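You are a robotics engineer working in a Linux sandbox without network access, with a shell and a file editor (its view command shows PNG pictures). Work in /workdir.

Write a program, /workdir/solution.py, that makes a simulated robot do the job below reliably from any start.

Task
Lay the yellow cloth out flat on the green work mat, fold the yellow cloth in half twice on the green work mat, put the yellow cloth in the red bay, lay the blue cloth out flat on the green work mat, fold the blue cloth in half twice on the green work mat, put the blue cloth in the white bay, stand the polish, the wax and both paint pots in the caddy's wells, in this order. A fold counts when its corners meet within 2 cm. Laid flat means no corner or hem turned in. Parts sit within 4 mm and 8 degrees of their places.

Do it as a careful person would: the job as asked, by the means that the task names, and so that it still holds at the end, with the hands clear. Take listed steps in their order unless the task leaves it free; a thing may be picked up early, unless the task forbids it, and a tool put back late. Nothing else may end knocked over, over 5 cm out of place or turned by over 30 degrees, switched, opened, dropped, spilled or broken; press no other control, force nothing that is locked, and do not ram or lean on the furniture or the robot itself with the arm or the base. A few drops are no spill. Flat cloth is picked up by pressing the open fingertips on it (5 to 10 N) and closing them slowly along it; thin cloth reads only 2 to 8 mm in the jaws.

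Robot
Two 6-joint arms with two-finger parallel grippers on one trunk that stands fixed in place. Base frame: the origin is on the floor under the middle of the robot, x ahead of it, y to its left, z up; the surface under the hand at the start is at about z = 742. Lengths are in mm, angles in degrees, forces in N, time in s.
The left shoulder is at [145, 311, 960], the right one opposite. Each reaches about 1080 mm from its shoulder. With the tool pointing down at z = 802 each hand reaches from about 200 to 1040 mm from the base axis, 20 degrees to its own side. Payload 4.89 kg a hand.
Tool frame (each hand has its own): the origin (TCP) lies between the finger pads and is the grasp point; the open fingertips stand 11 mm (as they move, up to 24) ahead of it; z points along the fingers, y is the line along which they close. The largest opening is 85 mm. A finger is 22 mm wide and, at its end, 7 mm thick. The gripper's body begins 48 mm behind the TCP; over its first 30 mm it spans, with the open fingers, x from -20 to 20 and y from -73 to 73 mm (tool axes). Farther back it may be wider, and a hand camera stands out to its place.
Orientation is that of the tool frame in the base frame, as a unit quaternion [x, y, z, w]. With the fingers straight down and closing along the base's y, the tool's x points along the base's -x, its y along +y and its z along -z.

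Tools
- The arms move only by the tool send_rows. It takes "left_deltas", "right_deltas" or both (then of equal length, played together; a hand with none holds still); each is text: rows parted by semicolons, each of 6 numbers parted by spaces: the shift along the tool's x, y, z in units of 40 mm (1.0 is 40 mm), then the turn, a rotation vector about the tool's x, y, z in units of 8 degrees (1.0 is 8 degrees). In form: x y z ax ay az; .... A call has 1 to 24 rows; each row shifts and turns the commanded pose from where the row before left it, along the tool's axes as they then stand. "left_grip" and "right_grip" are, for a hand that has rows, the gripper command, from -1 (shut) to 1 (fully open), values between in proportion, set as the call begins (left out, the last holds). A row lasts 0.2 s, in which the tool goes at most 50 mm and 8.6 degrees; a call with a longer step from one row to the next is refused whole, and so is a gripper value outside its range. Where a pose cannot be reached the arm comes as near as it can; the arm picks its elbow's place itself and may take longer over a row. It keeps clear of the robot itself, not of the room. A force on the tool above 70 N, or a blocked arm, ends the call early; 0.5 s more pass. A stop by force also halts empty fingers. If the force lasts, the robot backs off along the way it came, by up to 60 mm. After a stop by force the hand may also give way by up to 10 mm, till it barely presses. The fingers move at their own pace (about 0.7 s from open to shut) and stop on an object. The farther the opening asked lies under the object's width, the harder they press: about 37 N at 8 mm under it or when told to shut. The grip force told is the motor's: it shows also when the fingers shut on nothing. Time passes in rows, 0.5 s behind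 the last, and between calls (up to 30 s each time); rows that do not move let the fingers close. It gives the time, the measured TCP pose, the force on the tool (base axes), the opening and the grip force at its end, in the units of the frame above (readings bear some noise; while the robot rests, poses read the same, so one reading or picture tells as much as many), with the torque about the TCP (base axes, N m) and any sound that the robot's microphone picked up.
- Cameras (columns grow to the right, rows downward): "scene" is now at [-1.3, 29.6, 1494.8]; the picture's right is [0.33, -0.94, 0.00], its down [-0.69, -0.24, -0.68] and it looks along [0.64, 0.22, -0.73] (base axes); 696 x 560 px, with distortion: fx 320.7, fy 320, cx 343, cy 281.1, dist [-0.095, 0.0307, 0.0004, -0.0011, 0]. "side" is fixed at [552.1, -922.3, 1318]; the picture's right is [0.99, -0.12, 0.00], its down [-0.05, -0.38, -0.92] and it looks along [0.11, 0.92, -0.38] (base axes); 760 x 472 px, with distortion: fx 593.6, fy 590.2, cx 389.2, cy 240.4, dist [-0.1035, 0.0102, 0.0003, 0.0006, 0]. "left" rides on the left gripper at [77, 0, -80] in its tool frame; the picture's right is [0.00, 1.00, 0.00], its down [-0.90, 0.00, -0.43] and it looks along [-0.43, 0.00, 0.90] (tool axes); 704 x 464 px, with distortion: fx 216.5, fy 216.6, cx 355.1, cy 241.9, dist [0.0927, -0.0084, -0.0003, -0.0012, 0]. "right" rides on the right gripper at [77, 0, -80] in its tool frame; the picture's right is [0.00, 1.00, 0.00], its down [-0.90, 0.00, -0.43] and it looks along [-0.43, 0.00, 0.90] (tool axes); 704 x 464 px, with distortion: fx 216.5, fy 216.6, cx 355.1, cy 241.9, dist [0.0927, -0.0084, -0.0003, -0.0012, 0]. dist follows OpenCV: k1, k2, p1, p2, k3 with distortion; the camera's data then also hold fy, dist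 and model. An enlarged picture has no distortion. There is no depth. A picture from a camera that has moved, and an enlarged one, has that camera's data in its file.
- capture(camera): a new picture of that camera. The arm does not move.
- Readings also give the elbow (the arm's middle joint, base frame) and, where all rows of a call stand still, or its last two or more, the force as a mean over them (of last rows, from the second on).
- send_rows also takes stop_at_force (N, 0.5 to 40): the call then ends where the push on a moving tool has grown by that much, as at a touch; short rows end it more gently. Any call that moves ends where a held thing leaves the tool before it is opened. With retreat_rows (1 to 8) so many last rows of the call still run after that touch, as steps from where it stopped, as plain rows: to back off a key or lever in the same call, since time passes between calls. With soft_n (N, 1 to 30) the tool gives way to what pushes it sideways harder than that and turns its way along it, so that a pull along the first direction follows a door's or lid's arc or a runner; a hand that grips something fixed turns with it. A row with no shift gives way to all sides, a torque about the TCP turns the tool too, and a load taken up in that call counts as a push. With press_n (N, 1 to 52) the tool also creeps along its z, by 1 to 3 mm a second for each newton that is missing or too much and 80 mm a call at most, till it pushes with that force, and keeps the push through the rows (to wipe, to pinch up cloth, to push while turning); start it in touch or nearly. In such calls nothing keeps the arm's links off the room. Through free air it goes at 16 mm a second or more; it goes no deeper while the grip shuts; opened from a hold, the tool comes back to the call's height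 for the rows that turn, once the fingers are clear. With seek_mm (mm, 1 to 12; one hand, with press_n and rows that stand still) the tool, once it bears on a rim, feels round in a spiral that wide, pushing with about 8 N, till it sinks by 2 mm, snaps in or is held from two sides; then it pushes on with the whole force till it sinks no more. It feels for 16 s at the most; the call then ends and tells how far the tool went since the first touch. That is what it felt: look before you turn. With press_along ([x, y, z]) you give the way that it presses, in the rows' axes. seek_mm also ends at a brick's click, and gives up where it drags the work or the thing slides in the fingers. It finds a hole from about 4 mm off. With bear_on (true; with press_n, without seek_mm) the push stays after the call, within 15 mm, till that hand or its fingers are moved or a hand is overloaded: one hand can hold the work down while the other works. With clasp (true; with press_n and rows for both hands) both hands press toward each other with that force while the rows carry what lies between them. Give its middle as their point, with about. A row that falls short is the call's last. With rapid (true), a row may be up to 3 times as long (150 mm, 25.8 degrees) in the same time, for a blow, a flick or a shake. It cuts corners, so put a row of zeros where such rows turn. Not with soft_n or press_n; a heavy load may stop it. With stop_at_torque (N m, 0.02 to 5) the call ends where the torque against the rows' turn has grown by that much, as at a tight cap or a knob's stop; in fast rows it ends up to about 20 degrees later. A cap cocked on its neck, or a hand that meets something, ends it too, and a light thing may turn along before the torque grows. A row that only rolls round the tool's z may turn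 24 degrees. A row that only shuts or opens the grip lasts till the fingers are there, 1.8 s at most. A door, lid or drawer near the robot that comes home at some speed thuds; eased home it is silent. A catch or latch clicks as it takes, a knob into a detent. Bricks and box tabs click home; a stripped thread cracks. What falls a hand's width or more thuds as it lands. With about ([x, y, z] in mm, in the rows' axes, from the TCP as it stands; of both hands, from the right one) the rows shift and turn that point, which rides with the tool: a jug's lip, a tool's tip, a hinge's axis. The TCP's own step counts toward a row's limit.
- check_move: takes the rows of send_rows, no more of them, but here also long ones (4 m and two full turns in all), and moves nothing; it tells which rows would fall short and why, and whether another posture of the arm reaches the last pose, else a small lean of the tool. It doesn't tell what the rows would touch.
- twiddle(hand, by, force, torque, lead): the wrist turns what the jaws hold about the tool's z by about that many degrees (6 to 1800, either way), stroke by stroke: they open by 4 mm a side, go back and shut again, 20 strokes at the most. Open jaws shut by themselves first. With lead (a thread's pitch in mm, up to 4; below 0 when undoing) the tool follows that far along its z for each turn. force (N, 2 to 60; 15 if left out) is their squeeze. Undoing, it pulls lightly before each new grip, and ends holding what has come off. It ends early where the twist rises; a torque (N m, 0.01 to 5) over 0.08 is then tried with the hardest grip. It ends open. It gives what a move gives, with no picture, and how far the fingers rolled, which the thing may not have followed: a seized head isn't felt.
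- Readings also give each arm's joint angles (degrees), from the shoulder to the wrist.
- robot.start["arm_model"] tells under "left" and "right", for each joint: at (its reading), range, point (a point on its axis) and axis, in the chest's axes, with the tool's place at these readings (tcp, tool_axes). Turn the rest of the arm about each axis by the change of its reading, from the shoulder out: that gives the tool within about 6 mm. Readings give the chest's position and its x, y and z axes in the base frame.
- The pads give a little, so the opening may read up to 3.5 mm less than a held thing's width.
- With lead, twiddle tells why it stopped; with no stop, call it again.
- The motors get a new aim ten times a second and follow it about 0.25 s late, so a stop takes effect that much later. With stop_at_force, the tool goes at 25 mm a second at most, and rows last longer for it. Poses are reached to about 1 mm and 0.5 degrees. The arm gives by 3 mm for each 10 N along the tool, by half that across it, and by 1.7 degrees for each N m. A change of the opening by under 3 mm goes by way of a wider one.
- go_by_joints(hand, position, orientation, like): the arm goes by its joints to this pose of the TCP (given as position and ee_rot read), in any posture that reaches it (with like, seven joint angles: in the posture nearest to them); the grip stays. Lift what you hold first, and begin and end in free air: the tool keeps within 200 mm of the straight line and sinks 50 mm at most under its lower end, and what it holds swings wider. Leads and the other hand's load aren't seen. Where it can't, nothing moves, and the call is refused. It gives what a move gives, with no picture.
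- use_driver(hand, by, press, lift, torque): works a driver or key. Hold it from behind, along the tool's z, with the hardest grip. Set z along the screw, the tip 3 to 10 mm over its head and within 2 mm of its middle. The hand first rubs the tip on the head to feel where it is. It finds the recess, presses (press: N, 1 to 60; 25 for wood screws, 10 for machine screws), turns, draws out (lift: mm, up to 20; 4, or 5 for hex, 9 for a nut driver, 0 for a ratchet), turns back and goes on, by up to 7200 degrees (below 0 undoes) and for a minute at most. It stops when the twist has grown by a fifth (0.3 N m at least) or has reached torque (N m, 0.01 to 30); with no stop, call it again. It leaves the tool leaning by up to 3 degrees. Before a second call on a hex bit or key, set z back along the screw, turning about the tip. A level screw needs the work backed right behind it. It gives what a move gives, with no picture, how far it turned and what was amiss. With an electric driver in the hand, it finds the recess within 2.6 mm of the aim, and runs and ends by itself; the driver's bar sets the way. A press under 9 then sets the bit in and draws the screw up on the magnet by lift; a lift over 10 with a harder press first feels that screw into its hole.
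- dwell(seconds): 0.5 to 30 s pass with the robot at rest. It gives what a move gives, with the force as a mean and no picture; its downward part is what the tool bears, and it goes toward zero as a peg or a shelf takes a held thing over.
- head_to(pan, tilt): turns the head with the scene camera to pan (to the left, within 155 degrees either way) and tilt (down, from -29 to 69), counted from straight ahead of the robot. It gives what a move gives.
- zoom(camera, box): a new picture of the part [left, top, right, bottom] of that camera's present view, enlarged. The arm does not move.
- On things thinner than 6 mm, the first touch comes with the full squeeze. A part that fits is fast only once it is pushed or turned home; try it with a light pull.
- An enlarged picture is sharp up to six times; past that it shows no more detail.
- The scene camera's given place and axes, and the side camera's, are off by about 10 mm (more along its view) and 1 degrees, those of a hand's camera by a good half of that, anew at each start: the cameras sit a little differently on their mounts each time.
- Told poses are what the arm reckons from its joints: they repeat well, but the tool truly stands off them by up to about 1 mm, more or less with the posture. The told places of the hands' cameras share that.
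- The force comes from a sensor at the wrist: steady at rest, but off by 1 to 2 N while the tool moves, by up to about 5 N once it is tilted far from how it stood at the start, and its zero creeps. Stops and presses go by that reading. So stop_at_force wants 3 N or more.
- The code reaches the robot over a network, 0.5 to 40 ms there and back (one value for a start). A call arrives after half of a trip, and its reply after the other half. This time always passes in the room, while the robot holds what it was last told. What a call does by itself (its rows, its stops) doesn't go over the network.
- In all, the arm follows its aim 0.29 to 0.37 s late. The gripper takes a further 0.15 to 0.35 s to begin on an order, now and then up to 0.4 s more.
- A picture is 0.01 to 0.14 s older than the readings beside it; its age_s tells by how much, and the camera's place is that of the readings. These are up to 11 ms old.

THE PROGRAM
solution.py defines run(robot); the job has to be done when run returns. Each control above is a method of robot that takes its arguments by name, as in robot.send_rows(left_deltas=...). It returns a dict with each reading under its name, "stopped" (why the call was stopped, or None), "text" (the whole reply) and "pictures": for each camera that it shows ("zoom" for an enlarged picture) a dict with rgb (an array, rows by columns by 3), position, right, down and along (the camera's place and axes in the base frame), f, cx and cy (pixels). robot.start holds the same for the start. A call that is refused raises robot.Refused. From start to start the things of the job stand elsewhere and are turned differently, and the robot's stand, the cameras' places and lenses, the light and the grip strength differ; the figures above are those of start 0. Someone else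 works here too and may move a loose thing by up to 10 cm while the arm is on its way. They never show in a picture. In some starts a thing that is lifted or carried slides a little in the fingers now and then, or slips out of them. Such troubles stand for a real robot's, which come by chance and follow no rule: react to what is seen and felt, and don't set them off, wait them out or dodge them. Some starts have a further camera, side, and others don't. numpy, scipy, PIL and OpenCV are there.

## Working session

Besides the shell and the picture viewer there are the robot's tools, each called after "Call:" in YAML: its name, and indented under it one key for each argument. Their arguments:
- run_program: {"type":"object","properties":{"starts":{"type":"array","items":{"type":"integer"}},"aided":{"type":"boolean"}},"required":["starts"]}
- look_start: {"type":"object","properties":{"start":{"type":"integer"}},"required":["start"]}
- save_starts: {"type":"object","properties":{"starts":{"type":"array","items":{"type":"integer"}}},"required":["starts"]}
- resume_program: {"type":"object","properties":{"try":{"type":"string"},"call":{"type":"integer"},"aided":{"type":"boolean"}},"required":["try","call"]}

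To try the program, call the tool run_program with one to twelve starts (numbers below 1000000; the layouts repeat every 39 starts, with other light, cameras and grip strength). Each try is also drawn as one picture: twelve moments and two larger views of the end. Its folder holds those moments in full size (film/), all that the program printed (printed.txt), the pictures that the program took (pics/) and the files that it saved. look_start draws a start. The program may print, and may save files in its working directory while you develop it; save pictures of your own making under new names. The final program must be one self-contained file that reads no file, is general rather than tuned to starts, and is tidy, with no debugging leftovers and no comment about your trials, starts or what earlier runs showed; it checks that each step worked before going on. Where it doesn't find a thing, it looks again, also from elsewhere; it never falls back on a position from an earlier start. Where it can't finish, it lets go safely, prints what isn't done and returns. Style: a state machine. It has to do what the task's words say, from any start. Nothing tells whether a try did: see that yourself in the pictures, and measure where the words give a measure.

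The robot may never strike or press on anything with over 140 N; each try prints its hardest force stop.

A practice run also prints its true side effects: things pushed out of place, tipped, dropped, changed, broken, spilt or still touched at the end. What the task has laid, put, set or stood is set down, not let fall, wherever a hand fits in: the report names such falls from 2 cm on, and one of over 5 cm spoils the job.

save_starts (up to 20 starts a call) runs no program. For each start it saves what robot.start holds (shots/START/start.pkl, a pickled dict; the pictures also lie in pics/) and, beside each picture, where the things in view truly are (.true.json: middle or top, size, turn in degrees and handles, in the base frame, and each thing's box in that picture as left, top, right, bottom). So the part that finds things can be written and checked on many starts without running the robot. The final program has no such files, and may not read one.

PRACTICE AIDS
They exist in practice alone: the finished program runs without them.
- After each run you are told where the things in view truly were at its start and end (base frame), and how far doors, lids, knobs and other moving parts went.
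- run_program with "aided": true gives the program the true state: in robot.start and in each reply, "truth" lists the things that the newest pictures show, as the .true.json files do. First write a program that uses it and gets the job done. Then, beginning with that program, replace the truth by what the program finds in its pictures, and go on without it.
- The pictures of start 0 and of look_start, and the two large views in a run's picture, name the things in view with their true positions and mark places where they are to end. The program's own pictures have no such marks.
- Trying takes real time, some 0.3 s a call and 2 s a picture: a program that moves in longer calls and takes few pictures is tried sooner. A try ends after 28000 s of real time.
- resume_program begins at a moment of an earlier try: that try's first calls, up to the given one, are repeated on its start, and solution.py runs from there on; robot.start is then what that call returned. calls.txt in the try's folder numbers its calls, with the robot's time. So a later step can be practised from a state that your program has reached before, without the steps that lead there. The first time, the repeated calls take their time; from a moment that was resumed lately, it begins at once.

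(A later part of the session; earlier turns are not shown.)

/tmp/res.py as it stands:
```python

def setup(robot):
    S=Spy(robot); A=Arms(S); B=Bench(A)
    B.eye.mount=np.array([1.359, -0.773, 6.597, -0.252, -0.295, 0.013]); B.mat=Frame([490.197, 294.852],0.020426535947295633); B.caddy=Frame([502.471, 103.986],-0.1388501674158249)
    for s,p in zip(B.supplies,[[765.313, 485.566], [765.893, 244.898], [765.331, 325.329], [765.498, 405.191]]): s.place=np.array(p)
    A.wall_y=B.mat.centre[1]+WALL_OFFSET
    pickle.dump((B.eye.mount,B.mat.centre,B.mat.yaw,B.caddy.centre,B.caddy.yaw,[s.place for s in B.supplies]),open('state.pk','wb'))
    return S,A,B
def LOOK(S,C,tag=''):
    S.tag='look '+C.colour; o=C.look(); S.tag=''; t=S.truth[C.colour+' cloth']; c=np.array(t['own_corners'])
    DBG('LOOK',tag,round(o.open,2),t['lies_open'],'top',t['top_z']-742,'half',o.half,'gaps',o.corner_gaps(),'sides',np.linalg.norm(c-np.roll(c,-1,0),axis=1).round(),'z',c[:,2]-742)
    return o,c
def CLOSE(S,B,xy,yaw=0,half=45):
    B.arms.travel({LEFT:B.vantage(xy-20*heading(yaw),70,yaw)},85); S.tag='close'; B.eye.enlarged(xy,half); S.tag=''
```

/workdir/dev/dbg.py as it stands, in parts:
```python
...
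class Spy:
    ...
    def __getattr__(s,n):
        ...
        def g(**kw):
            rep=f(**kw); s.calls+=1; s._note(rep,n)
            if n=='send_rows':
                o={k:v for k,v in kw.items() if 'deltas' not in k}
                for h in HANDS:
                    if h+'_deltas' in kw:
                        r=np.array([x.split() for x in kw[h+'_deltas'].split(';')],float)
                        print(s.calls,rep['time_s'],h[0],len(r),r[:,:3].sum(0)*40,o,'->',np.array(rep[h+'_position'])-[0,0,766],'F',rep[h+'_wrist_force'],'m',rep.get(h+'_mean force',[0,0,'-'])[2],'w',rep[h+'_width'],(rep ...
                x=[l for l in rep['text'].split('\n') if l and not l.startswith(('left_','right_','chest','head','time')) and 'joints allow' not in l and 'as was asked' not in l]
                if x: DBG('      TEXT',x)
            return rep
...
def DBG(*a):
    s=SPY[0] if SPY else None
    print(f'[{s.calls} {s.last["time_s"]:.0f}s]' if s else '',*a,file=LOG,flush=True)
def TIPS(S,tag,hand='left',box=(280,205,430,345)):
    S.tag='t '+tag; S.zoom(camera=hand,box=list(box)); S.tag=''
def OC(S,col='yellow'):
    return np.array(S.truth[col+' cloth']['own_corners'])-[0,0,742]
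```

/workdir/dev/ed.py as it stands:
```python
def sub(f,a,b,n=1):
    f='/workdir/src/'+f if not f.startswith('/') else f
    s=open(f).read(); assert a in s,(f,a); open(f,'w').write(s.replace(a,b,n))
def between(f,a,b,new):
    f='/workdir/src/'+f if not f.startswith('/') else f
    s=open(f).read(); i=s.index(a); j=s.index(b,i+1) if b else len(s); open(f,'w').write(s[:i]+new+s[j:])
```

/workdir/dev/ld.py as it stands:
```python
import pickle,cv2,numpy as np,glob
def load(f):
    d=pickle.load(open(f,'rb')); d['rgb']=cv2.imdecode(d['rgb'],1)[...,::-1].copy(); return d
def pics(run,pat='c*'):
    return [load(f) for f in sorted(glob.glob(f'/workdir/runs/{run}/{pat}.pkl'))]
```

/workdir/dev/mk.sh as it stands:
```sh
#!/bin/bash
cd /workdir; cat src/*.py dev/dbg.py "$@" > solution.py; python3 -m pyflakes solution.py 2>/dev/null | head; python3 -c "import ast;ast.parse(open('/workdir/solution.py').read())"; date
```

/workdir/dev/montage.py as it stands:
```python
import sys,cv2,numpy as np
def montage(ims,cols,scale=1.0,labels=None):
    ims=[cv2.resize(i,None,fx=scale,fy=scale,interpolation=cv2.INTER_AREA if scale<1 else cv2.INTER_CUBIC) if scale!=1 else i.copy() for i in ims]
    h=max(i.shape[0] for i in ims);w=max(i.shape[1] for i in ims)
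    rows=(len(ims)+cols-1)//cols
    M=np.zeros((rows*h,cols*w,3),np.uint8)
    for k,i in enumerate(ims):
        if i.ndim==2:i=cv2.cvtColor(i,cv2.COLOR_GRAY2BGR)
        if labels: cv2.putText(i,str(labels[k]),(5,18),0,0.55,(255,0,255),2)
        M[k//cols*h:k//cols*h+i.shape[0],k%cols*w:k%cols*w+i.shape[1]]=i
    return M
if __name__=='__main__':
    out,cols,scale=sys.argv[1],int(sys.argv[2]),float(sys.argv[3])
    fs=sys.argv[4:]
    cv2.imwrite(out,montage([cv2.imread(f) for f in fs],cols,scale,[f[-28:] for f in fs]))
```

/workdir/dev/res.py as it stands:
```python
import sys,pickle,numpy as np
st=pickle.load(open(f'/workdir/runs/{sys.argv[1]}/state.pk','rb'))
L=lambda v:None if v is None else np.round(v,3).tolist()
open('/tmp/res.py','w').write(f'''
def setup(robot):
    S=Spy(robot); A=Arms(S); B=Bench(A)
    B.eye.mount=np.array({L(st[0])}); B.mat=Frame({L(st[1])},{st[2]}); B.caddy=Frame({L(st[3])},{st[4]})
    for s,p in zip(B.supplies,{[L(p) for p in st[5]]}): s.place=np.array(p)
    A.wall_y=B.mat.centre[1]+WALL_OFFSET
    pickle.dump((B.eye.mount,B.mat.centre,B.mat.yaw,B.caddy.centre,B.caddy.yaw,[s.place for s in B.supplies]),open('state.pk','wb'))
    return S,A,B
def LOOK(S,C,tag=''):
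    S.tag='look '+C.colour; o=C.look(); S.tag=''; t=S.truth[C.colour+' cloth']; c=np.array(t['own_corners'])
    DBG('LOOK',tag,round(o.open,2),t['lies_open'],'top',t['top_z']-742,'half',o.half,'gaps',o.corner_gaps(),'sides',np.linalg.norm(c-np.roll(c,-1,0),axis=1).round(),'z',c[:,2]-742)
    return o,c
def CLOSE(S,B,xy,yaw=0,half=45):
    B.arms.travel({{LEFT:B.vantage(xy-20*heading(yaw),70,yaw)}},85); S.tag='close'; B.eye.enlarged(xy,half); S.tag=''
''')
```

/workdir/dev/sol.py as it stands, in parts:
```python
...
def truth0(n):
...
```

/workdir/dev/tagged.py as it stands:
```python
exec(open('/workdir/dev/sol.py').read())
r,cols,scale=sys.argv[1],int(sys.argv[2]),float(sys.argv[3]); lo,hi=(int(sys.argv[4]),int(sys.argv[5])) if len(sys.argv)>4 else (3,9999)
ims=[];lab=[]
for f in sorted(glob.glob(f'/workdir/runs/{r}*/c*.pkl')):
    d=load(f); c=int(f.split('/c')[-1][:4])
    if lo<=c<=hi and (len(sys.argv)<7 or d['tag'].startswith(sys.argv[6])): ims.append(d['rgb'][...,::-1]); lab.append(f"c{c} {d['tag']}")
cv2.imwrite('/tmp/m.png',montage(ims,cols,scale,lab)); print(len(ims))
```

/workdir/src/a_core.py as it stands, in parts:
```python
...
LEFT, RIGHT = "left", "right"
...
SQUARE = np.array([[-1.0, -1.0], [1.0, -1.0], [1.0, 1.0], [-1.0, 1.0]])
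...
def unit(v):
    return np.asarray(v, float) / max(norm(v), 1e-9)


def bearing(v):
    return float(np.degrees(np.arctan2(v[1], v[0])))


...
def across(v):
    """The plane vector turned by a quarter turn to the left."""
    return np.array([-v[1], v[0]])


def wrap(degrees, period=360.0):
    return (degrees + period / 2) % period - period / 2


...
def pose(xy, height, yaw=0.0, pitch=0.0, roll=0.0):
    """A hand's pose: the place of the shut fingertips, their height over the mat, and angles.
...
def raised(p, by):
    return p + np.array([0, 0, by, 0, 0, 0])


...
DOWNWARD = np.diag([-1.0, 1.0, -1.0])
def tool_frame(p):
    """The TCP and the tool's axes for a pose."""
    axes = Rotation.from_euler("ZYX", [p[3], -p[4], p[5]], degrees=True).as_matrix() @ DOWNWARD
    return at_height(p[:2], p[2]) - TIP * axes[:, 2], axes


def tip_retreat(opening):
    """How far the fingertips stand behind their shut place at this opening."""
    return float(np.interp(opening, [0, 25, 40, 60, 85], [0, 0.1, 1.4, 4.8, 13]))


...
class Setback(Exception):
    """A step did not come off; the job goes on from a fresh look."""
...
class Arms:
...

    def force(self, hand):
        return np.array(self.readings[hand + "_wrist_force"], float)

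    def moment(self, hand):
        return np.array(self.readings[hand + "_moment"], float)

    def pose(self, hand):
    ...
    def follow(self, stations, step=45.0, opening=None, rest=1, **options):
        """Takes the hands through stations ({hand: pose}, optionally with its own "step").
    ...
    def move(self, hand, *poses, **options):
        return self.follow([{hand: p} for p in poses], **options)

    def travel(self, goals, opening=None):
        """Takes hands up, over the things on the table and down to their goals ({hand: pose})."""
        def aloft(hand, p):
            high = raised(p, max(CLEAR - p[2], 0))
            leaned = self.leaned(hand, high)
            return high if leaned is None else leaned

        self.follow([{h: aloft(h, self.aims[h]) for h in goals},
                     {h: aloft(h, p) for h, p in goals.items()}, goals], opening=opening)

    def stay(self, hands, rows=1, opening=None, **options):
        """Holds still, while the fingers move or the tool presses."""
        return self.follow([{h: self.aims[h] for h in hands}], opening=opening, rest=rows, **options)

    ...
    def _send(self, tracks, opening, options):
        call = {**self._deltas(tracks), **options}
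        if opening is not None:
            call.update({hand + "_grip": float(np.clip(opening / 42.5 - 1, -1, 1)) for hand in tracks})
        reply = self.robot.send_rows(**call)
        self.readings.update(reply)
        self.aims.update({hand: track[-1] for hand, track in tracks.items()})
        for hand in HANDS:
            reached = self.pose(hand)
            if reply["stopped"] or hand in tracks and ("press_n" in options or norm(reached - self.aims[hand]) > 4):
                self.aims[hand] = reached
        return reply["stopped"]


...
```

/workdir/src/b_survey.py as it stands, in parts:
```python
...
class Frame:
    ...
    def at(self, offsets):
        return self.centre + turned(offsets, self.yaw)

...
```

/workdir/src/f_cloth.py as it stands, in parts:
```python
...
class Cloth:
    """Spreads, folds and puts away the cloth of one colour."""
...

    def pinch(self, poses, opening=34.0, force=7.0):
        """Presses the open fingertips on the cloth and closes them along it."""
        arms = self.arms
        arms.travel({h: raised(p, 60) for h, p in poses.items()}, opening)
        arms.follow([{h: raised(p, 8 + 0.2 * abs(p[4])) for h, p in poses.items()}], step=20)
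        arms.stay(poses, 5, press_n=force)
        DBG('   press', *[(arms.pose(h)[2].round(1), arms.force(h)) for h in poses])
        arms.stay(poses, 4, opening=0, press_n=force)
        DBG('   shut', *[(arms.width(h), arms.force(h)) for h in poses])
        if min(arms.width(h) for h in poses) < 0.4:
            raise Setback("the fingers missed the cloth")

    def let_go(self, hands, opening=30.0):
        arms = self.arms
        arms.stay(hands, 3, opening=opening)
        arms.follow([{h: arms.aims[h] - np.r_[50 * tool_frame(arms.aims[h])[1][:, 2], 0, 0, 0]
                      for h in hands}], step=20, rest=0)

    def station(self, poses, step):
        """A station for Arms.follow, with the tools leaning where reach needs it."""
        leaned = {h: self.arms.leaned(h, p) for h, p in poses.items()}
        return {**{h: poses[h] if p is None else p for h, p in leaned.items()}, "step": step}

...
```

```bash
cd /workdir && python3 - <<'E'
exec(open('dev/ed.py').read())
sub('a_core.py','''    def force(self, hand):
        return np.array(self.readings[hand + "_wrist_force"], float)

    def moment(self, hand):
        return np.array(self.readings[hand + "_moment"], float)
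''','''    def force(self, hand):
        """The force on the hand; as a mean, where the last call ended at rest."""
        return np.array(self.readings.get(hand + "_mean force", self.readings[hand + "_wrist_force"]), float)
''')
sub('a_core.py','''        self.readings.update(reply)
''','''        self.readings = reply
''')
sub('a_core.py','''def tip_retreat(opening):
    """How far the fingertips stand behind their shut place at this opening."""
    return float(np.interp(opening, [0, 25, 40, 60, 85], [0, 0.1, 1.4, 4.8, 13]))
''','''def tilted(p, lean):
    """The pose with the fingertips swung toward a plane direction, by its length in degrees."""
    turn = Rotation.from_rotvec([lean[1], -lean[0], 0], degrees=True).as_matrix()
    yaw, nod, roll = Rotation.from_matrix(turn @ tool_frame(p)[1] @ DOWNWARD).as_euler("ZYX", degrees=True)
    return pose(p, p[2], p[3] + wrap(yaw - p[3]), -nod, roll)
''')
between('f_cloth.py','    def pinch(self, poses','    def let_go','''    def pinch(self, poses, opening=30.0, force=6.0):
        """Presses the open fingertips on the cloth and closes them slowly along it."""
        arms = self.arms
        arms.travel({h: raised(p, 60) for h, p in poses.items()}, opening, rest=3)
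        free = {h: arms.force(h)[2] for h in poses}
        arms.follow([{h: raised(p, 4 + 11 * np.sin(np.radians(abs(p[4])))) for h, p in poses.items()}], step=15, rest=3)
        for _ in range(7):
            lacking = {h: force + free[h] - arms.force(h)[2] for h in poses}
            if max(map(abs, lacking.values())) < 1.5:
                break
            arms.follow([{h: raised(arms.aims[h], -0.3 * lacking[h]) for h in poses}], rest=3)
        DBG('   press', *[(arms.pose(h)[2].round(1), arms.force(h)) for h in poses])
        for width in np.linspace(opening, 0, 4)[1:]:
            arms.stay(poses, 1, opening=width)
        DBG('   shut', *[(arms.width(h), arms.force(h)) for h in poses])
        if min(arms.width(h) for h in poses) < 0.4:
            raise Setback("the fingers missed the cloth")

''')
sub('a_core.py','def travel(self, goals, opening=None):','def travel(self, goals, opening=None, rest=1):')
sub('a_core.py','goals.items()}, goals], opening=opening)','goals.items()}, goals], opening=opening, rest=rest)')
E
grep -n "tip_retreat\|moment(" src/*; cat > dev/e11.py <<'E'
def fold(C,g,ends,top,lean,rel=14):
    A=C.arms; C.pinch(g); st=[]
    for share,hh,tr in ((0.02,0.2,0),(0.15,0.62,0.3),(0.35,0.92,0.6),(0.5,1,0.8),(0.7,0.8,1),(0.88,0.4,1),(1,0,1)):
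        st.append(C.station({h:tilted(pose(g[h][:2]+share*(ends[h]-g[h][:2]),max(rel,hh*top),g[h][3],g[h][4]*(1-tr)),-tr*lean*unit(ends[h]-g[h][:2])) for h in g},18))
    A.follow(st,rest=3); DBG('over',*[(A.width(h),A.force(h),A.pose(h)) for h in g])
    S=A.robot; DBG(OC(S).ravel())
    for h in g: TIPS(S,'held',h,(240,170,470,400))
    C.let_go(list(g))
def run(robot):
    S,A,B=setup(robot); C=Cloth(B,'yellow')
    c=OC(S)[:,:2]; c[1]=c[0]+c[2]-c[3]
    g={};e={}
    for h,a,b,oth in ((LEFT,2,1,3),(RIGHT,3,0,2)):
        f=unit(c[b]-c[a]); s=unit(c[oth]-c[a])
        g[h]=pose(c[a]+4*f+21*s,0,bearing(f)); e[h]=c[b]+21*s-4*f
    fold(C,g,e,105,45,18)
    o,c=LOOK(S,C,'fold1'); DBG(OC(S).ravel())
    CLOSE(S,B,c[1,:2]); CLOSE(S,B,c[0,:2])
    q=o.frame.at(SQUARE*o.half); a=(q[0]+q[1])/2; b=(q[2]+q[3])/2; f=unit(b-a)
    fold(C,{LEFT:pose(a+4*f,0,bearing(f))},{LEFT:b-4*f},105,45,18)
    o,c=LOOK(S,C,'fold2'); DBG(OC(S).ravel())
    CLOSE(S,B,c[1,:2])
E
dev/mk.sh /tmp/res.py dev/e11.py
```

```text
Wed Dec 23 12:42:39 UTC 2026
```

Call:
resume_program:
  try: "013_start12"
  call: 110
  aided: true

```text
start 12: the program crashed; ended at 229 s after 11 calls; force stops 0; side effects: pk yellow cloth is still touched; picture: runs/020_start12/film.png
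truly, at the start (base frame, mm): yellow cloth middle [425.0, 711.0, 754.0], its own corners [[379.0, 789.0, 741.0], [395.0, 702.0, 741.0], [444.0, 616.0, 741.0], [548.0, 722.0, 744.0]], 32% lying open; green work mat top [490.0, 295.0, 742.0], turned -90.0 degrees; red bay top [389.0, 103.0, 746.0], turned -90.0 degrees; blue cloth middle [694.0, 679.0, 755.0], its own corners [[597.0, 716.0, 749.0], [680.0, 655.0, 741.0], [820.0, 611.0, 741.0], [679.0, 782.0, 745.0]], 38% lying open; white bay top [617.0, 103.0, 746.0], turned -90.0 degrees; polish bottle middle [427.0, 443.0, 786.0], turned 62.0 degrees; wax tin middle [425.0, 355.0, 760.0], turned 136.0 degrees; paint pot middle [649.0, 417.0, 762.0], turned -49.0 degrees; paint pot middle [522.0, 295.0, 762.0], turned -166.0 degrees; polishing caddy middle [503.0, 103.0, 752.0], turned -90.0 degrees; instruction sheet middle [385.0, -150.0, 750.0], its own corners [[273.0, -87.0, 750.0], [288.0, -235.0, 750.0], [497.0, -213.0, 750.0], [482.0, -66.0, 750.0]], 100% lying open
truly, at the end (base frame, mm): yellow cloth middle [520.0, 362.0, 744.0], its own corners [[636.0, 225.0, 743.0], [633.0, 455.0, 751.0], [400.0, 499.0, 743.0], [393.0, 270.0, 742.0]], 94% lying open; green work mat top [490.0, 295.0, 742.0], turned -90.0 degrees; red bay top [389.0, 103.0, 746.0], turned -90.0 degrees; blue cloth middle [694.0, 679.0, 755.0], its own corners [[597.0, 716.0, 749.0], [680.0, 655.0, 741.0], [820.0, 611.0, 741.0], [679.0, 782.0, 745.0]], 38% lying open; white bay top [617.0, 103.0, 746.0], turned -90.0 degrees; polish bottle middle [765.0, 485.0, 784.0], turned 62.0 degrees; wax tin middle [766.0, 245.0, 758.0], turned 136.0 degrees; paint pot middle [766.0, 405.0, 760.0], turned -49.0 degrees; paint pot middle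 [766.0, 325.0, 760.0], turned -166.0 degrees; polishing caddy middle [503.0, 103.0, 752.0], turned -90.0 degrees; instruction sheet middle [385.0, -150.0, 750.0], its own corners [[273.0, -87.0, 750.0], [288.0, -235.0, 750.0], [497.0, -213.0, 750.0], [482.0, -66.0, 750.0]], 100% lying open
Traceback (most recent call last):
  File "solution.py", line 1041, in run
    fold(C,g,e,105,45,18)
    ~~~~^^^^^^^^^^^^^^^^^
  File "solution.py", line 1027, in fold
    A=C.arms; C.pinch(g); st=[]
              ~~~~~~~^^^
  File "solution.py", line 873, in pinch
    raise Setback("the fingers missed the cloth")
<run_path>.Setback: the fingers missed the cloth
```

```bash
cd /workdir; cat runs/020*/log.txt;  python3 dev/tagged.py 020 4 0.5 3 999 
```

```text
[8 220s]    press (np.float64(1.3), array([-1.3, -0.5,  5.9])) (np.float64(0.8), array([-0.3, -0.9,  6.8]))
[11 229s]    shut (0.0, array([-1.5, -0.4,  7.5])) (2.0, array([-0.2, -0.8,  7. ]))Traceback (most recent call last):
  File "/workdir/dev/tagged.py", line 7, in <module>
    cv2.imwrite('/tmp/m.png',montage(ims,cols,scale,lab)); print(len(ims))
                             ~~~~~~~^^^^^^^^^^^^^^^^^^^^
  File "/workdir/dev/montage.py", line 4, in montage
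    h=max(i.shape[0] for i in ims);w=max(i.shape[1] for i in ims)
ValueError: max() iterable argument is empty
```

View /tmp/m.png

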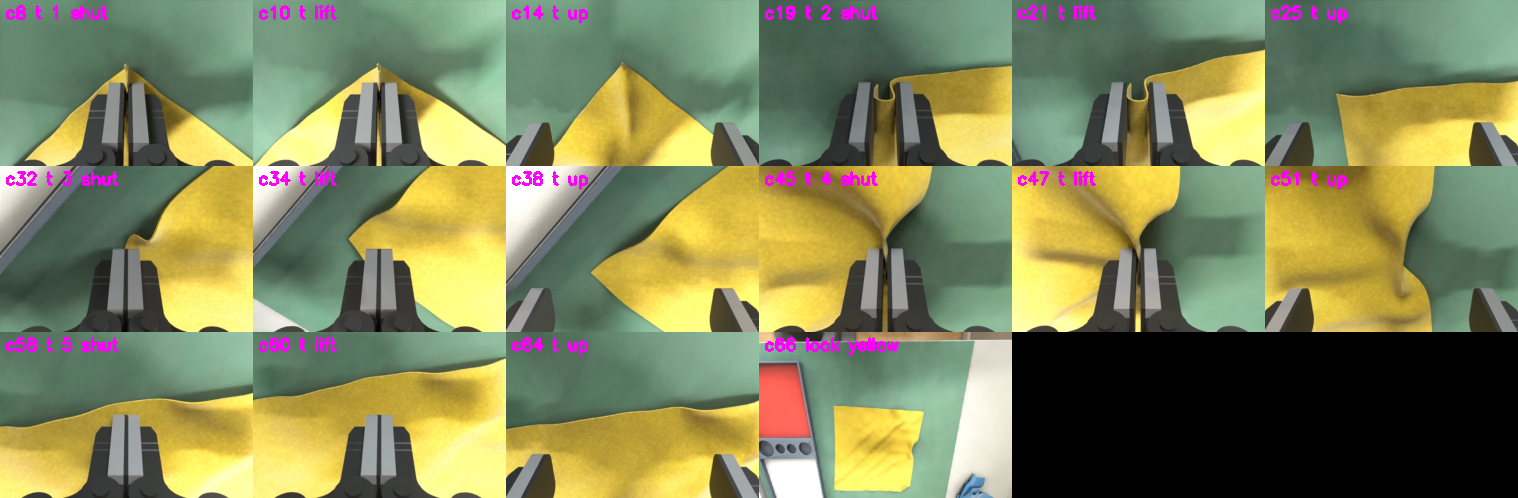

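```bash
cd /workdir && cat > dev/e10.py <<'E'
def lever(A,h):
    R=tool_frame(A.pose(h))[1]; F=np.array(A.readings[h+'_wrist_force']); M=np.array(A.readings[h+'_moment'])
    return R.T@F,R.T@M*1000
def run(robot):
    S,A,B=setup(robot); C=Cloth(B,'yellow')
    def hem(i,j,t,d=7):
        c=OC(S)[:,:2]; c[1]=c[0]+c[2]-c[3]; a=unit(c[j]-c[i]); n=across(a); n*=np.sign(n@(c.mean(0)-c[i]))
        return c[i]+t*a+d*n,bearing(n)
    def trial(h,where,op,F,n,roll=0):
        xy,yaw=where; yaw=(0 if h==LEFT else 60)+wrap(yaw-(0 if h==LEFT else 60),180); p=pose(xy,0,yaw,0,roll)
        A.move(h,raised(p,25),raised(p,10),opening=op,rest=3); F0,M0=lever(A,h); f0=A.force(h)[2]
        A.move(h,raised(p,1-0.3*F-np.interp(op,[25,40,60],[0,1.4,4.8])),rest=3)
        if abs(F+f0-A.force(h)[2])>1.5: A.move(h,raised(A.aims[h],-0.3*(F+f0-A.force(h)[2])),rest=3)
        F1,M1=lever(A,h); F1-=F0; M1-=M0; M1-=np.cross([0,0,24],F1); m=A.force(h)[2]-f0; pp=A.pose(h)
        for w in np.linspace(op,0,n+1)[1:]:
            dz=np.interp(A.width(h),[25,40,60],[0,1.4,4.8])-np.interp(w,[25,40,60],[0,1.4,4.8])
            A.move(h,raised(A.aims[h],dz),opening=w,rest=1)
        DBG(h[0],'op',op,'F',F,'n',n,'| mean',m.round(1),'inst',(-F1[2]).round(1),'M',M1[:2].round(),'pose',pp[[2,4,5]],'-> w',A.width(h),A.force(h)[2])
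        A.stay([h],1,opening=op); A.move(h,raised(p,25),rest=0)
    T=[(2,3,50,30,10,3),(2,3,130,45,6,4),(2,1,50,30,3,3),(2,1,120,30,10,1),(2,1,190,45,6,1),(1,0,70,30,6,6),(1,0,140,30,3,1),(1,0,200,24,10,3)]
    for i,j,t,op,F,n in T:
        try: trial(LEFT,hem(i,j,t),op,F,n)
        except Setback as e: DBG(e); A.move(LEFT,raised(A.aims[LEFT],25),opening=30)
    A.move(LEFT,pose([500,650],200))
    for i,j,t,op,F,n in [(3,2,40,30,6,1),(3,0,60,30,3,3),(3,0,120,24,6,3),(3,0,180,30,10,1)]:
        trial(RIGHT,hem(i,j,t),op,F,n)
    LOOK(S,C)
E
dev/mk.sh /tmp/res.py dev/e10.py
```

```text
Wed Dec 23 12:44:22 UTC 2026
```

Call:
resume_program:
  try: "013_start12"
  call: 110
  aided: true

```text
start 12: the program ran to its end; ended at 365 s after 86 calls; force stops 1, the hardest at 70 N; side effects: none; picture: runs/021_start12/film.png
truly, at the start (base frame, mm): yellow cloth middle [425.0, 711.0, 754.0], its own corners [[379.0, 789.0, 741.0], [395.0, 702.0, 741.0], [444.0, 616.0, 741.0], [548.0, 722.0, 744.0]], 32% lying open; green work mat top [490.0, 295.0, 742.0], turned -90.0 degrees; red bay top [389.0, 103.0, 746.0], turned -90.0 degrees; blue cloth middle [694.0, 679.0, 755.0], its own corners [[597.0, 716.0, 749.0], [680.0, 655.0, 741.0], [820.0, 611.0, 741.0], [679.0, 782.0, 745.0]], 38% lying open; white bay top [617.0, 103.0, 746.0], turned -90.0 degrees; polish bottle middle [427.0, 443.0, 786.0], turned 62.0 degrees; wax tin middle [425.0, 355.0, 760.0], turned 136.0 degrees; paint pot middle [649.0, 417.0, 762.0], turned -49.0 degrees; paint pot middle [522.0, 295.0, 762.0], turned -166.0 degrees; polishing caddy middle [503.0, 103.0, 752.0], turned -90.0 degrees; instruction sheet middle [385.0, -150.0, 750.0], its own corners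 [[273.0, -87.0, 750.0], [288.0, -235.0, 750.0], [497.0, -213.0, 750.0], [482.0, -66.0, 750.0]], 100% lying open
truly, at the end (base frame, mm): yellow cloth middle [528.0, 363.0, 745.0], its own corners [[645.0, 232.0, 744.0], [625.0, 457.0, 754.0], [411.0, 497.0, 743.0], [408.0, 255.0, 743.0]], 91% lying open; green work mat top [490.0, 295.0, 742.0], turned -90.0 degrees; red bay top [389.0, 103.0, 746.0], turned -90.0 degrees; blue cloth middle [694.0, 679.0, 755.0], its own corners [[597.0, 716.0, 749.0], [680.0, 655.0, 741.0], [820.0, 611.0, 741.0], [679.0, 782.0, 745.0]], 38% lying open; white bay top [617.0, 103.0, 746.0], turned -90.0 degrees; polish bottle middle [765.0, 485.0, 784.0], turned 62.0 degrees; wax tin middle [766.0, 245.0, 758.0], turned 136.0 degrees; paint pot middle [766.0, 405.0, 760.0], turned -49.0 degrees; paint pot middle [766.0, 325.0, 760.0], turned -166.0 degrees; instruction sheet middle [385.0, -150.0, 750.0], its own corners [[273.0, -87.0, 750.0], [288.0, -235.0, 750.0], [497.0, -213.0, 750.0], [482.0, -66.0, 750.0]], 100% lying open; polishing caddy middle [503.0, 103.0, 752.0], turned -90.0 degrees
```

```bash
cd /workdir; cat runs/021*/log.txt
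```

```text
[5 213s]       TEXT ['stops so far: 1, the hardest at 70 N', 'stopped in row 1 (left hand): the force on the tool passed its limit at 70 N (the readings are from after the stop); the commanded pose is now the measured one']
[5 213s] stopped in row 1 (left hand): the force on the tool passed its limit at 70 N (the readings are from after the stop); the commanded pose is now the measured one
[6 214s]       TEXT ['stops so far: 1, the hardest at 70 N']
[7 216s]       TEXT ['stops so far: 1, the hardest at 70 N']
[8 218s]       TEXT ['stops so far: 1, the hardest at 70 N']
[9 219s]       TEXT ['stops so far: 1, the hardest at 70 N']
[10 220s]       TEXT ['stops so far: 1, the hardest at 70 N']
[11 221s]       TEXT ['stops so far: 1, the hardest at 70 N']
[12 226s]       TEXT ['stops so far: 1, the hardest at 70 N']
[13 227s]       TEXT ['stops so far: 1, the hardest at 70 N']
[13 227s] l op 45 F 6 n 4 | mean 8.2 inst 3.3 M [ 36. 256.] pose [-1.1  0.1 -0.1] -> w 0.0 11.61
[14 229s]       TEXT ['stops so far: 1, the hardest at 70 N']
[15 230s]       TEXT ['stops so far: 1, the hardest at 70 N']
[16 233s]       TEXT ['stops so far: 1, the hardest at 70 N']
[17 235s]       TEXT ['stops so far: 1, the hardest at 70 N']
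[18 236s]       TEXT ['stops so far: 1, the hardest at 70 N']
[19 238s]       TEXT ['stops so far: 1, the hardest at 70 N']
[20 239s]       TEXT ['stops so far: 1, the hardest at 70 N']
[21 240s]       TEXT ['stops so far: 1, the hardest at 70 N']
[21 240s] l op 30 F 3 n 3 | mean 6.8 inst 7.7 M [ 237. -155.] pose [ 0.8 -0.   0.2] -> w 2.0 7.49
[22 242s]       TEXT ['stops so far: 1, the hardest at 70 N']
[23 243s]       TEXT ['stops so far: 1, the hardest at 70 N']
[24 245s]       TEXT ['stops so far: 1, the hardest at 70 N']
[25 246s]       TEXT ['stops so far: 1, the hardest at 70 N']
[26 249s]       TEXT ['stops so far: 1, the hardest at 70 N']
[26 249s] l op 30 F 10 n 1 | mean 9.3 inst 9.3 M [12. 70.] pose [ 0.8  0.1 -0.1] -> w 1.7 17.6
[27 251s]       TEXT ['stops so far: 1, the hardest at 70 N']
[28 252s]       TEXT ['stops so far: 1, the hardest at 70 N']
[29 254s]       TEXT ['stops so far: 1, the hardest at 70 N']
[30 255s]       TEXT ['stops so far: 1, the hardest at 70 N']
[31 258s]       TEXT ['stops so far: 1, the hardest at 70 N']
[31 258s] l op 45 F 6 n 1 | mean 6.2 inst 6.5 M [200. -31.] pose [-0.8 -0.1 -0.1] -> w 3.1 8.4
[32 260s]       TEXT ['stops so far: 1, the hardest at 70 N']
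[33 261s]       TEXT ['stops so far: 1, the hardest at 70 N']
[34 264s]       TEXT ['stops so far: 1, the hardest at 70 N']
[35 266s]       TEXT ['stops so far: 1, the hardest at 70 N']
[36 267s]       TEXT ['stops so far: 1, the hardest at 70 N']
[37 269s]       TEXT ['stops so far: 1, the hardest at 70 N']
[38 270s]       TEXT ['stops so far: 1, the hardest at 70 N']
[39 271s]       TEXT ['stops so far: 1, the hardest at 70 N']
[40 272s]       TEXT ['stops so far: 1, the hardest at 70 N']
[41 278s]       TEXT ['stops so far: 1, the hardest at 70 N']
[41 278s] l op 30 F 6 n 6 | mean 7.2 inst 7.5 M [-44. 129.] pose [ 1.1 -0.   0.1] -> w 4.1 8.7
[42 280s]       TEXT ['stops so far: 1, the hardest at 70 N']
[43 281s]       TEXT ['stops so far: 1, the hardest at 70 N']
[44 282s]       TEXT ['stops so far: 1, the hardest at 70 N']
[45 284s]       TEXT ['stops so far: 1, the hardest at 70 N']
[46 285s]       TEXT ['stops so far: 1, the hardest at 70 N']
[47 291s]       TEXT ['stops so far: 1, the hardest at 70 N']
[47 291s] l op 30 F 3 n 1 | mean 4.2 inst 3.9 M [-44. 178.] pose [ 0.9 -0.   0. ] -> w 2.4 4.7
[48 293s]       TEXT ['stops so far: 1, the hardest at 70 N']
[49 294s]       TEXT ['stops so far: 1, the hardest at 70 N']
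[50 296s]       TEXT ['stops so far: 1, the hardest at 70 N']
[51 297s]       TEXT ['stops so far: 1, the hardest at 70 N']
[52 298s]       TEXT ['stops so far: 1, the hardest at 70 N']
[53 300s]       TEXT ['stops so far: 1, the hardest at 70 N']
[54 301s]       TEXT ['stops so far: 1, the hardest at 70 N']
[55 302s]       TEXT ['stops so far: 1, the hardest at 70 N']
[55 302s] l op 24 F 10 n 3 | mean 12.4 inst 12.4 M [-94.  15.] pose [1.3 0.1 0. ] -> w 0.7 11.13
[56 304s]       TEXT ['stops so far: 1, the hardest at 70 N']
[57 304s]       TEXT ['stops so far: 1, the hardest at 70 N']
[58 307s]       TEXT ['stops so far: 1, the hardest at 70 N']
[59 311s]       TEXT ['stops so far: 1, the hardest at 70 N']
[60 312s]       TEXT ['stops so far: 1, the hardest at 70 N']
[61 318s]       TEXT ['stops so far: 1, the hardest at 70 N']
[61 318s] r op 30 F 6 n 1 | mean 5.3 inst 5.1 M [-10.  24.] pose [ 0.9 -0.   0. ] -> w 2.0 5.1
[62 320s]       TEXT ['stops so far: 1, the hardest at 70 N']
[63 320s]       TEXT ['stops so far: 1, the hardest at 70 N']
[64 324s]       TEXT ['stops so far: 1, the hardest at 70 N']
[65 326s]       TEXT ['stops so far: 1, the hardest at 70 N']
[66 327s]       TEXT ['stops so far: 1, the hardest at 70 N']
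[67 329s]       TEXT ['stops so far: 1, the hardest at 70 N']
[68 330s]       TEXT ['stops so far: 1, the hardest at 70 N']
[68 330s] r op 30 F 3 n 3 | mean 3.0 inst 3.6 M [-82. -41.] pose [0.8 0.2 0. ] -> w 2.0 4.03
[69 331s]       TEXT ['stops so far: 1, the hardest at 70 N']
[70 332s]       TEXT ['stops so far: 1, the hardest at 70 N']
[71 334s]       TEXT ['stops so far: 1, the hardest at 70 N']
[72 335s]       TEXT ['stops so far: 1, the hardest at 70 N']
[73 337s]       TEXT ['stops so far: 1, the hardest at 70 N']
[74 338s]       TEXT ['stops so far: 1, the hardest at 70 N']
[75 340s]       TEXT ['stops so far: 1, the hardest at 70 N']
[76 346s]       TEXT ['stops so far: 1, the hardest at 70 N']
[76 346s] r op 24 F 6 n 3 | mean 6.4 inst 6.6 M [28. 22.] pose [ 1.1 -0.1  0.1] -> w 1.4 5.9
[77 348s]       TEXT ['stops so far: 1, the hardest at 70 N']
[78 349s]       TEXT ['stops so far: 1, the hardest at 70 N']
[79 350s]       TEXT ['stops so far: 1, the hardest at 70 N']
[80 352s]       TEXT ['stops so far: 1, the hardest at 70 N']
[81 353s]       TEXT ['stops so far: 1, the hardest at 70 N']
[82 359s]       TEXT ['stops so far: 1, the hardest at 70 N']
[82 359s] r op 30 F 10 n 1 | mean 7.7 inst 7.5 M [-81. -96.] pose [ 0.8  0.2 -0.1] -> w 1.4 8.1
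[83 361s]       TEXT ['stops so far: 1, the hardest at 70 N']
[84 362s]       TEXT ['stops so far: 1, the hardest at 70 N']
[85 365s]       TEXT ['stops so far: 1, the hardest at 70 N']
[86 365s] LOOK  0.97 0.91 top 12.0 half [129.4 125.7] gaps [19.7  4.4 31.   4.7] sides [226. 218. 242. 238.] z [ 2. 12.  1.  1.]
```

```bash
cd /workdir && sed -i "s/'chest','head','time'))/'chest','head','time','stops so'))/" dev/dbg.py && python3 - <<'E'
exec(open('dev/ed.py').read())
between('f_cloth.py','    def pinch(self, poses','    def let_go','''    def press(self, poses, force):
        """Lowers the fingertips from just above the poses till they bear with that force."""
        arms = self.arms
        free = {h: arms.force(h)[2] for h in poses}
        arms.follow([{h: raised(p, 2.5 + 11 * np.sin(np.radians(abs(p[4])))) for h, p in poses.items()}],
                    step=15, rest=4)
        for _ in range(7):
            lacking = {h: force + free[h] - arms.force(h)[2] for h in poses}
            if max(map(abs, lacking.values())) < 1.3:
                break
            arms.follow([{h: raised(arms.aims[h], -0.33 * lacking[h]) for h in poses}], rest=4)
        DBG('   press', *[(arms.pose(h)[2].round(1), arms.force(h)) for h in poses])

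    def pinch(self, poses, opening=30.0):
        """Presses the open fingertips on the cloth and closes them along it."""
        arms = self.arms
        arms.travel({h: raised(p, 55) for h, p in poses.items()}, opening, rest=4)
        for force in (4.5, 3.5, 6.5):
            self.press(poses, force)
            for width in (opening / 2, 0):
                arms.stay(poses, 1, opening=width)
            DBG('   shut', *[(arms.width(h), arms.force(h)) for h in poses])
            poses = {h: p for h, p in poses.items() if arms.width(h) < 1}
            if not poses:
                return
            arms.follow([{h: raised(p, 20) for h, p in poses.items()}], step=20, rest=0)
            arms.stay(poses, 4, opening=opening)
        raise Setback("the fingers missed the cloth")

''')
E
dev/mk.sh /tmp/res.py dev/e11.py
```

```text
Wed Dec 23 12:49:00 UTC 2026
```

Call:
resume_program:
  try: "013_start12"
  call: 110
  aided: true

```text
start 12: the program crashed; ended at 249 s after 24 calls; force stops 1, the hardest at 70 N; side effects: pk yellow cloth is still touched; picture: runs/022_start12/film.png
truly, at the start (base frame, mm): yellow cloth middle [425.0, 711.0, 754.0], its own corners [[379.0, 789.0, 741.0], [395.0, 702.0, 741.0], [444.0, 616.0, 741.0], [548.0, 722.0, 744.0]], 32% lying open; green work mat top [490.0, 295.0, 742.0], turned -90.0 degrees; red bay top [389.0, 103.0, 746.0], turned -90.0 degrees; blue cloth middle [694.0, 679.0, 755.0], its own corners [[597.0, 716.0, 749.0], [680.0, 655.0, 741.0], [820.0, 611.0, 741.0], [679.0, 782.0, 745.0]], 38% lying open; white bay top [617.0, 103.0, 746.0], turned -90.0 degrees; polish bottle middle [427.0, 443.0, 786.0], turned 62.0 degrees; wax tin middle [425.0, 355.0, 760.0], turned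 136.0 degrees; paint pot middle [649.0, 417.0, 762.0], turned -49.0 degrees; paint pot middle [522.0, 295.0, 762.0], turned -166.0 degrees; polishing caddy middle [503.0, 103.0, 752.0], turned -90.0 degrees; instruction sheet middle [385.0, -150.0, 750.0], its own corners [[273.0, -87.0, 750.0], [288.0, -235.0, 750.0], [497.0, -213.0, 750.0], [482.0, -66.0, 750.0]], 100% lying open
truly, at the end (base frame, mm): yellow cloth middle [517.0, 361.0, 744.0], its own corners [[634.0, 224.0, 743.0], [629.0, 456.0, 751.0], [397.0, 494.0, 743.0], [392.0, 270.0, 742.0]], 93% lying open; green work mat top [490.0, 295.0, 742.0], turned -90.0 degrees; red bay top [389.0, 103.0, 746.0], turned -90.0 degrees; blue cloth middle [694.0, 679.0, 755.0], its own corners [[597.0, 716.0, 749.0], [680.0, 655.0, 741.0], [820.0, 611.0, 741.0], [679.0, 782.0, 745.0]], 38% lying open; white bay top [617.0, 103.0, 746.0], turned -90.0 degrees; polish bottle middle [765.0, 485.0, 784.0], turned 62.0 degrees; wax tin middle [766.0, 245.0, 758.0], turned 136.0 degrees; paint pot middle [766.0, 405.0, 760.0], turned -49.0 degrees; paint pot middle [766.0, 325.0, 760.0], turned -166.0 degrees; polishing caddy middle [503.0, 103.0, 752.0], turned -90.0 degrees; instruction sheet middle [385.0, -150.0, 750.0], its own corners [[273.0, -87.0, 750.0], [288.0, -235.0, 750.0], [497.0, -213.0, 750.0], [482.0, -66.0, 750.0]], 100% lying open
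Traceback (most recent call last):
  File "solution.py", line 1052, in run
    fold(C,g,e,105,45,18)
    ~~~~^^^^^^^^^^^^^^^^^
  File "solution.py", line 1038, in fold
    A=C.arms; C.pinch(g); st=[]
              ~~~~~~~^^^
  File "solution.py", line 877, in pinch
    arms.stay(poses, 1, opening=width)
    ~~~~~~~~~^^^^^^^^^^^^^^^^^^^^^^^^^
  File "solution.py", line 208, in stay
    return self.follow([{h: self.aims[h] for h in hands}], opening=opening, rest=rows, **options)
           ~~~~~~~~~~~^^^^^^^^^^^^^^^^^^^^^^^^^^^^^^^^^^^^^^^^^^^^^^^^^^^^^^^^^^^^^^^^^^^^^^^^^^^
  File "solution.py", line 190, in follow
    raise (Slipped if "left the tool" in why else Setback)(why)
<run_path>.Setback: stopped in row 1 (left hand): the force on the tool passed its limit at 70 N (the readings are from after the stop); the commanded pose is now the measured one
```

```bash
cd /workdir; cat runs/022*/log.txt | sed 's/np.float64//g; s/array//g';  python3 dev/tagged.py 022 4 0.5 3 999 
```

```text
[7 220s]    press ((0.6), ([-0.8, -0.3,  4.2])) ((0.9), ([-0.1, -0.4,  4.7]))
[9 223s]    shut (0.0, ([-1.4,  0.4,  4.7])) (2.0, ([-0.1,  0.5,  5. ]))
[15 234s]    press ((1.1), ([0.8, 0.5, 2.8]))
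[17 238s]    shut (0.3, ([-1.7, -0.2,  8.6]))
[22 246s]    press ((0.8), ([-1. ,  0.2,  5.1]))
[24 249s]       TEXT ['stopped in row 1 (left hand): the force on the tool passed its limit at 70 N (the readings are from after the stop); the commanded pose is now the measured one']Traceback (most recent call last):
  File "/workdir/dev/tagged.py", line 7, in <module>
    cv2.imwrite('/tmp/m.png',montage(ims,cols,scale,lab)); print(len(ims))
                             ~~~~~~~^^^^^^^^^^^^^^^^^^^^
  File "/workdir/dev/montage.py", line 4, in montage
    h=max(i.shape[0] for i in ims);w=max(i.shape[1] for i in ims)
ValueError: max() iterable argument is empty
```

View /tmp/m.png

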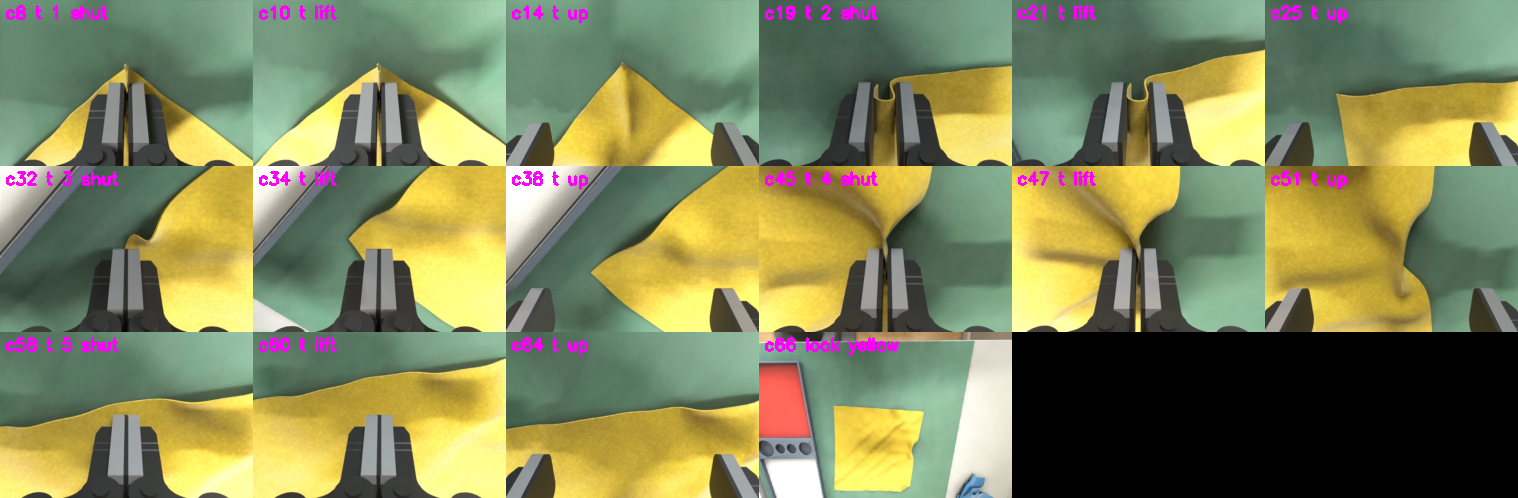

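```bash
cd /workdir && grep " l " runs/022*/trace.txt | sed "s/\[0. 0. 0.\]//; s/'left_grip'/g/; s/, 'right_grip[^}]*//; s/\(\.[0-9][0-9]\)[0-9]*/\1/g" | cut -c1-130; python3 - <<'E'
exec(open('/workdir/dev/sol.py').read())
print([(n,tuple(int(v) for v in truth0(n)['green work mat']['top'][:2])) for n in range(39)])
E
```

```text
2 209.9 l 15 [ 94.1  83.3 345.5] {g: -0.29} -> [412.4 482.2  54.6] F [-0.9, 0.8, -0.7] m -0.66 w 29.6 
3 212.1 l 8 [ 0.   0.  52.5] {} -> [412.5 482.3   2.3] F [-0.5, -0.2, 0.3] m -0.13 w 29.6 
4 213.8 l 5 [0.  0.  1.3] {} -> [412.7 482.2   0.8] F [-0.1, 0.1, 1.1] m 2.04 w 29.6 
5 216.2 l 5 [0.  0.  0.6] {} -> [412.6 482.1   0.8] F [-0.8, -0.5, 1.3] m 3.26 w 29.9 
6 217.9 l 5 [0.  0.  0.2] {} -> [412.7 482.3   0.5] F [-6.8, -3.5, 26.3] m 8.55 w 29.6 
7 219.5 l 5 [ 0.   0.  -1.6] {} -> [412.6 482.2   0.6] F [-3.0, -0.8, 8.8] m 4.25 w 29.6 
8 221.3 l 1  {g: -0.64} -> [412.5 482.5   2.2] F [-0.2, 0.2, 1.2] m 4.74 w 13.6 
9 223.1 l 1  {g: -1.0} -> [412.1 482.4   1.1] F [-2.2, -0.5, 9.9] m 4.68 w 0.0 
10 224.8 l 1 [  0.   0. -18.] {} -> [412.9 482.6  18.8] F [0.2, 0.2, -1.1] m - w 0.0 
11 226.8 l 4  {g: -0.29} -> [412.9 482.6  18.9] F [0.2, -0.3, -1.2] m -1.2 w 29.9 
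12 228.7 l 6 [ 0.   0.  17.5] {} -> [412.7 482.4   1.4] F [-0.1, 0.8, 0.1] m 0.16 w 29.9 
13 230.3 l 5 [0.  0.  0.7] {} -> [412.7 482.4   1.4] F [-0.2, 0.9, 0.1] m 0.25 w 29.9 
14 231.9 l 5 [0.  0.  0.7] {} -> [412.8 482.5   1.1] F [0.6, -0.1, 0.9] m 0.98 w 29.9 
15 233.6 l 5 [0.  0.  0.4] {} -> [412.8 482.6   1.1] F [1.8, 0.3, 1.3] m 2.75 w 29.9 
16 236.2 l 1  {g: -0.64} -> [412.6 482.4   2.4] F [0.4, -0.3, 0.9] m 6.46 w 13.6 
17 237.6 l 1  {g: -1.0} -> [413.2 482.5   1.1] F [-10.9, -4.9, 43.9] m 8.6 w 0.3 
18 238.5 l 1 [  0.    0.  -19.3] {} -> [412.9 482.4  19.4] F [-0.4, 0.7, -1.6] m - w 0.3 
19 240.3 l 4  {g: -0.29} -> [412.8 482.3  19.5] F [-0.3, 0.9, -1.4] m -1.39 w 30.3 
20 242.2 l 6 [ 0.   0.  17.5] {} -> [412.5 482.3   1.6] F [-0.5, 0.1, 0.2] m -0.02 w 30.3 
21 243.9 l 5 [0.  0.  1.7] {} -> [412.5 482.1   0.9] F [0.8, 0.6, 1.0] m 2.46 w 30.3 
22 246.4 l 5 [0.  0.  0.9] {} -> [412.  482.    0.8] F [-0.9, -0.6, -0.4] m 5.12 w 31.3 
23 247.8 l 1  {g: -0.64} -> [413.  482.3   2.4] F [3.4, 1.5, 1.9] m 12.13 w 14.3 
24 248.7 l 1  {g: -1.0} -> [412.7 482.4   1.9] F [0.1, 1.0, 0.6] m 18.82 w 0.0 stopped in row 1 (left hand): the force on the tool
[(0, (690, 195)), (1, (540, 145)), (2, (540, 145)), (3, (640, 245)), (4, (540, 195)), (5, (540, 245)), (6, (540, 145)), (7, (490, 95)), (8, (490, 295)), (9, (640, 45)), (10, (590, 195)), (11, (590, 195)), (12, (490, 295)), (13, (590, 195)), (14, (490, 295)), (15, (540, 145)), (16, (490, 95)), (17, (490, 195)), (18, (490, 295)), (19, (590, 195)), (20, (590, 195)), (21, (690, 195)), (22, (640, 195)), (23, (490, 95)), (24, (490, 95)), (25, (490, 95)), (26, (490, 295)), (27, (490, 195)), (28, (490, 195)), (29, (490, 295)), (30, (490, 295)), (31, (540, 195)), (32, (490, 295)), (33, (640, 245)), (34, (540, 245)), (35, (540, 145)), (36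, (540, 145)), (37, (740, 145)), (38, (540, 145))]
```

```bash
cd /workdir && cat > dev/e10.py <<'E'
def run(robot):
    S,A,B=setup(robot); C=Cloth(B,'yellow')
    for yaw,pitch,op in ((0,0,30),(30,0,30),(60,0,30),(90,0,30),(-45,0,30),(0,4,30),(0,-4,30),(0,15,30),(0,-15,30),(0,0,0),(90,0,0)):
        p=pose([440,460],0,yaw,pitch); h0=0.9+11*np.sin(np.radians(abs(pitch)))
        try:
            A.move(LEFT,raised(p,12),opening=op,rest=0); A.move(LEFT,raised(p,h0+1),raised(p,h0-1.8),rest=2); o=[]
            for k in range(3):
                A.stay([LEFT],1); o.append((float(A.force(LEFT)[2]),A.readings['left_wrist_force'][2],float(A.pose(LEFT)[2].round(1))))
            DBG(yaw,pitch,op,o)
        except Setback as e: DBG(yaw,pitch,'stop')
        A.move(LEFT,raised(p,12),rest=0)
E
dev/mk.sh /tmp/res.py dev/e10.py
```

```text
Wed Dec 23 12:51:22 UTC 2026
```

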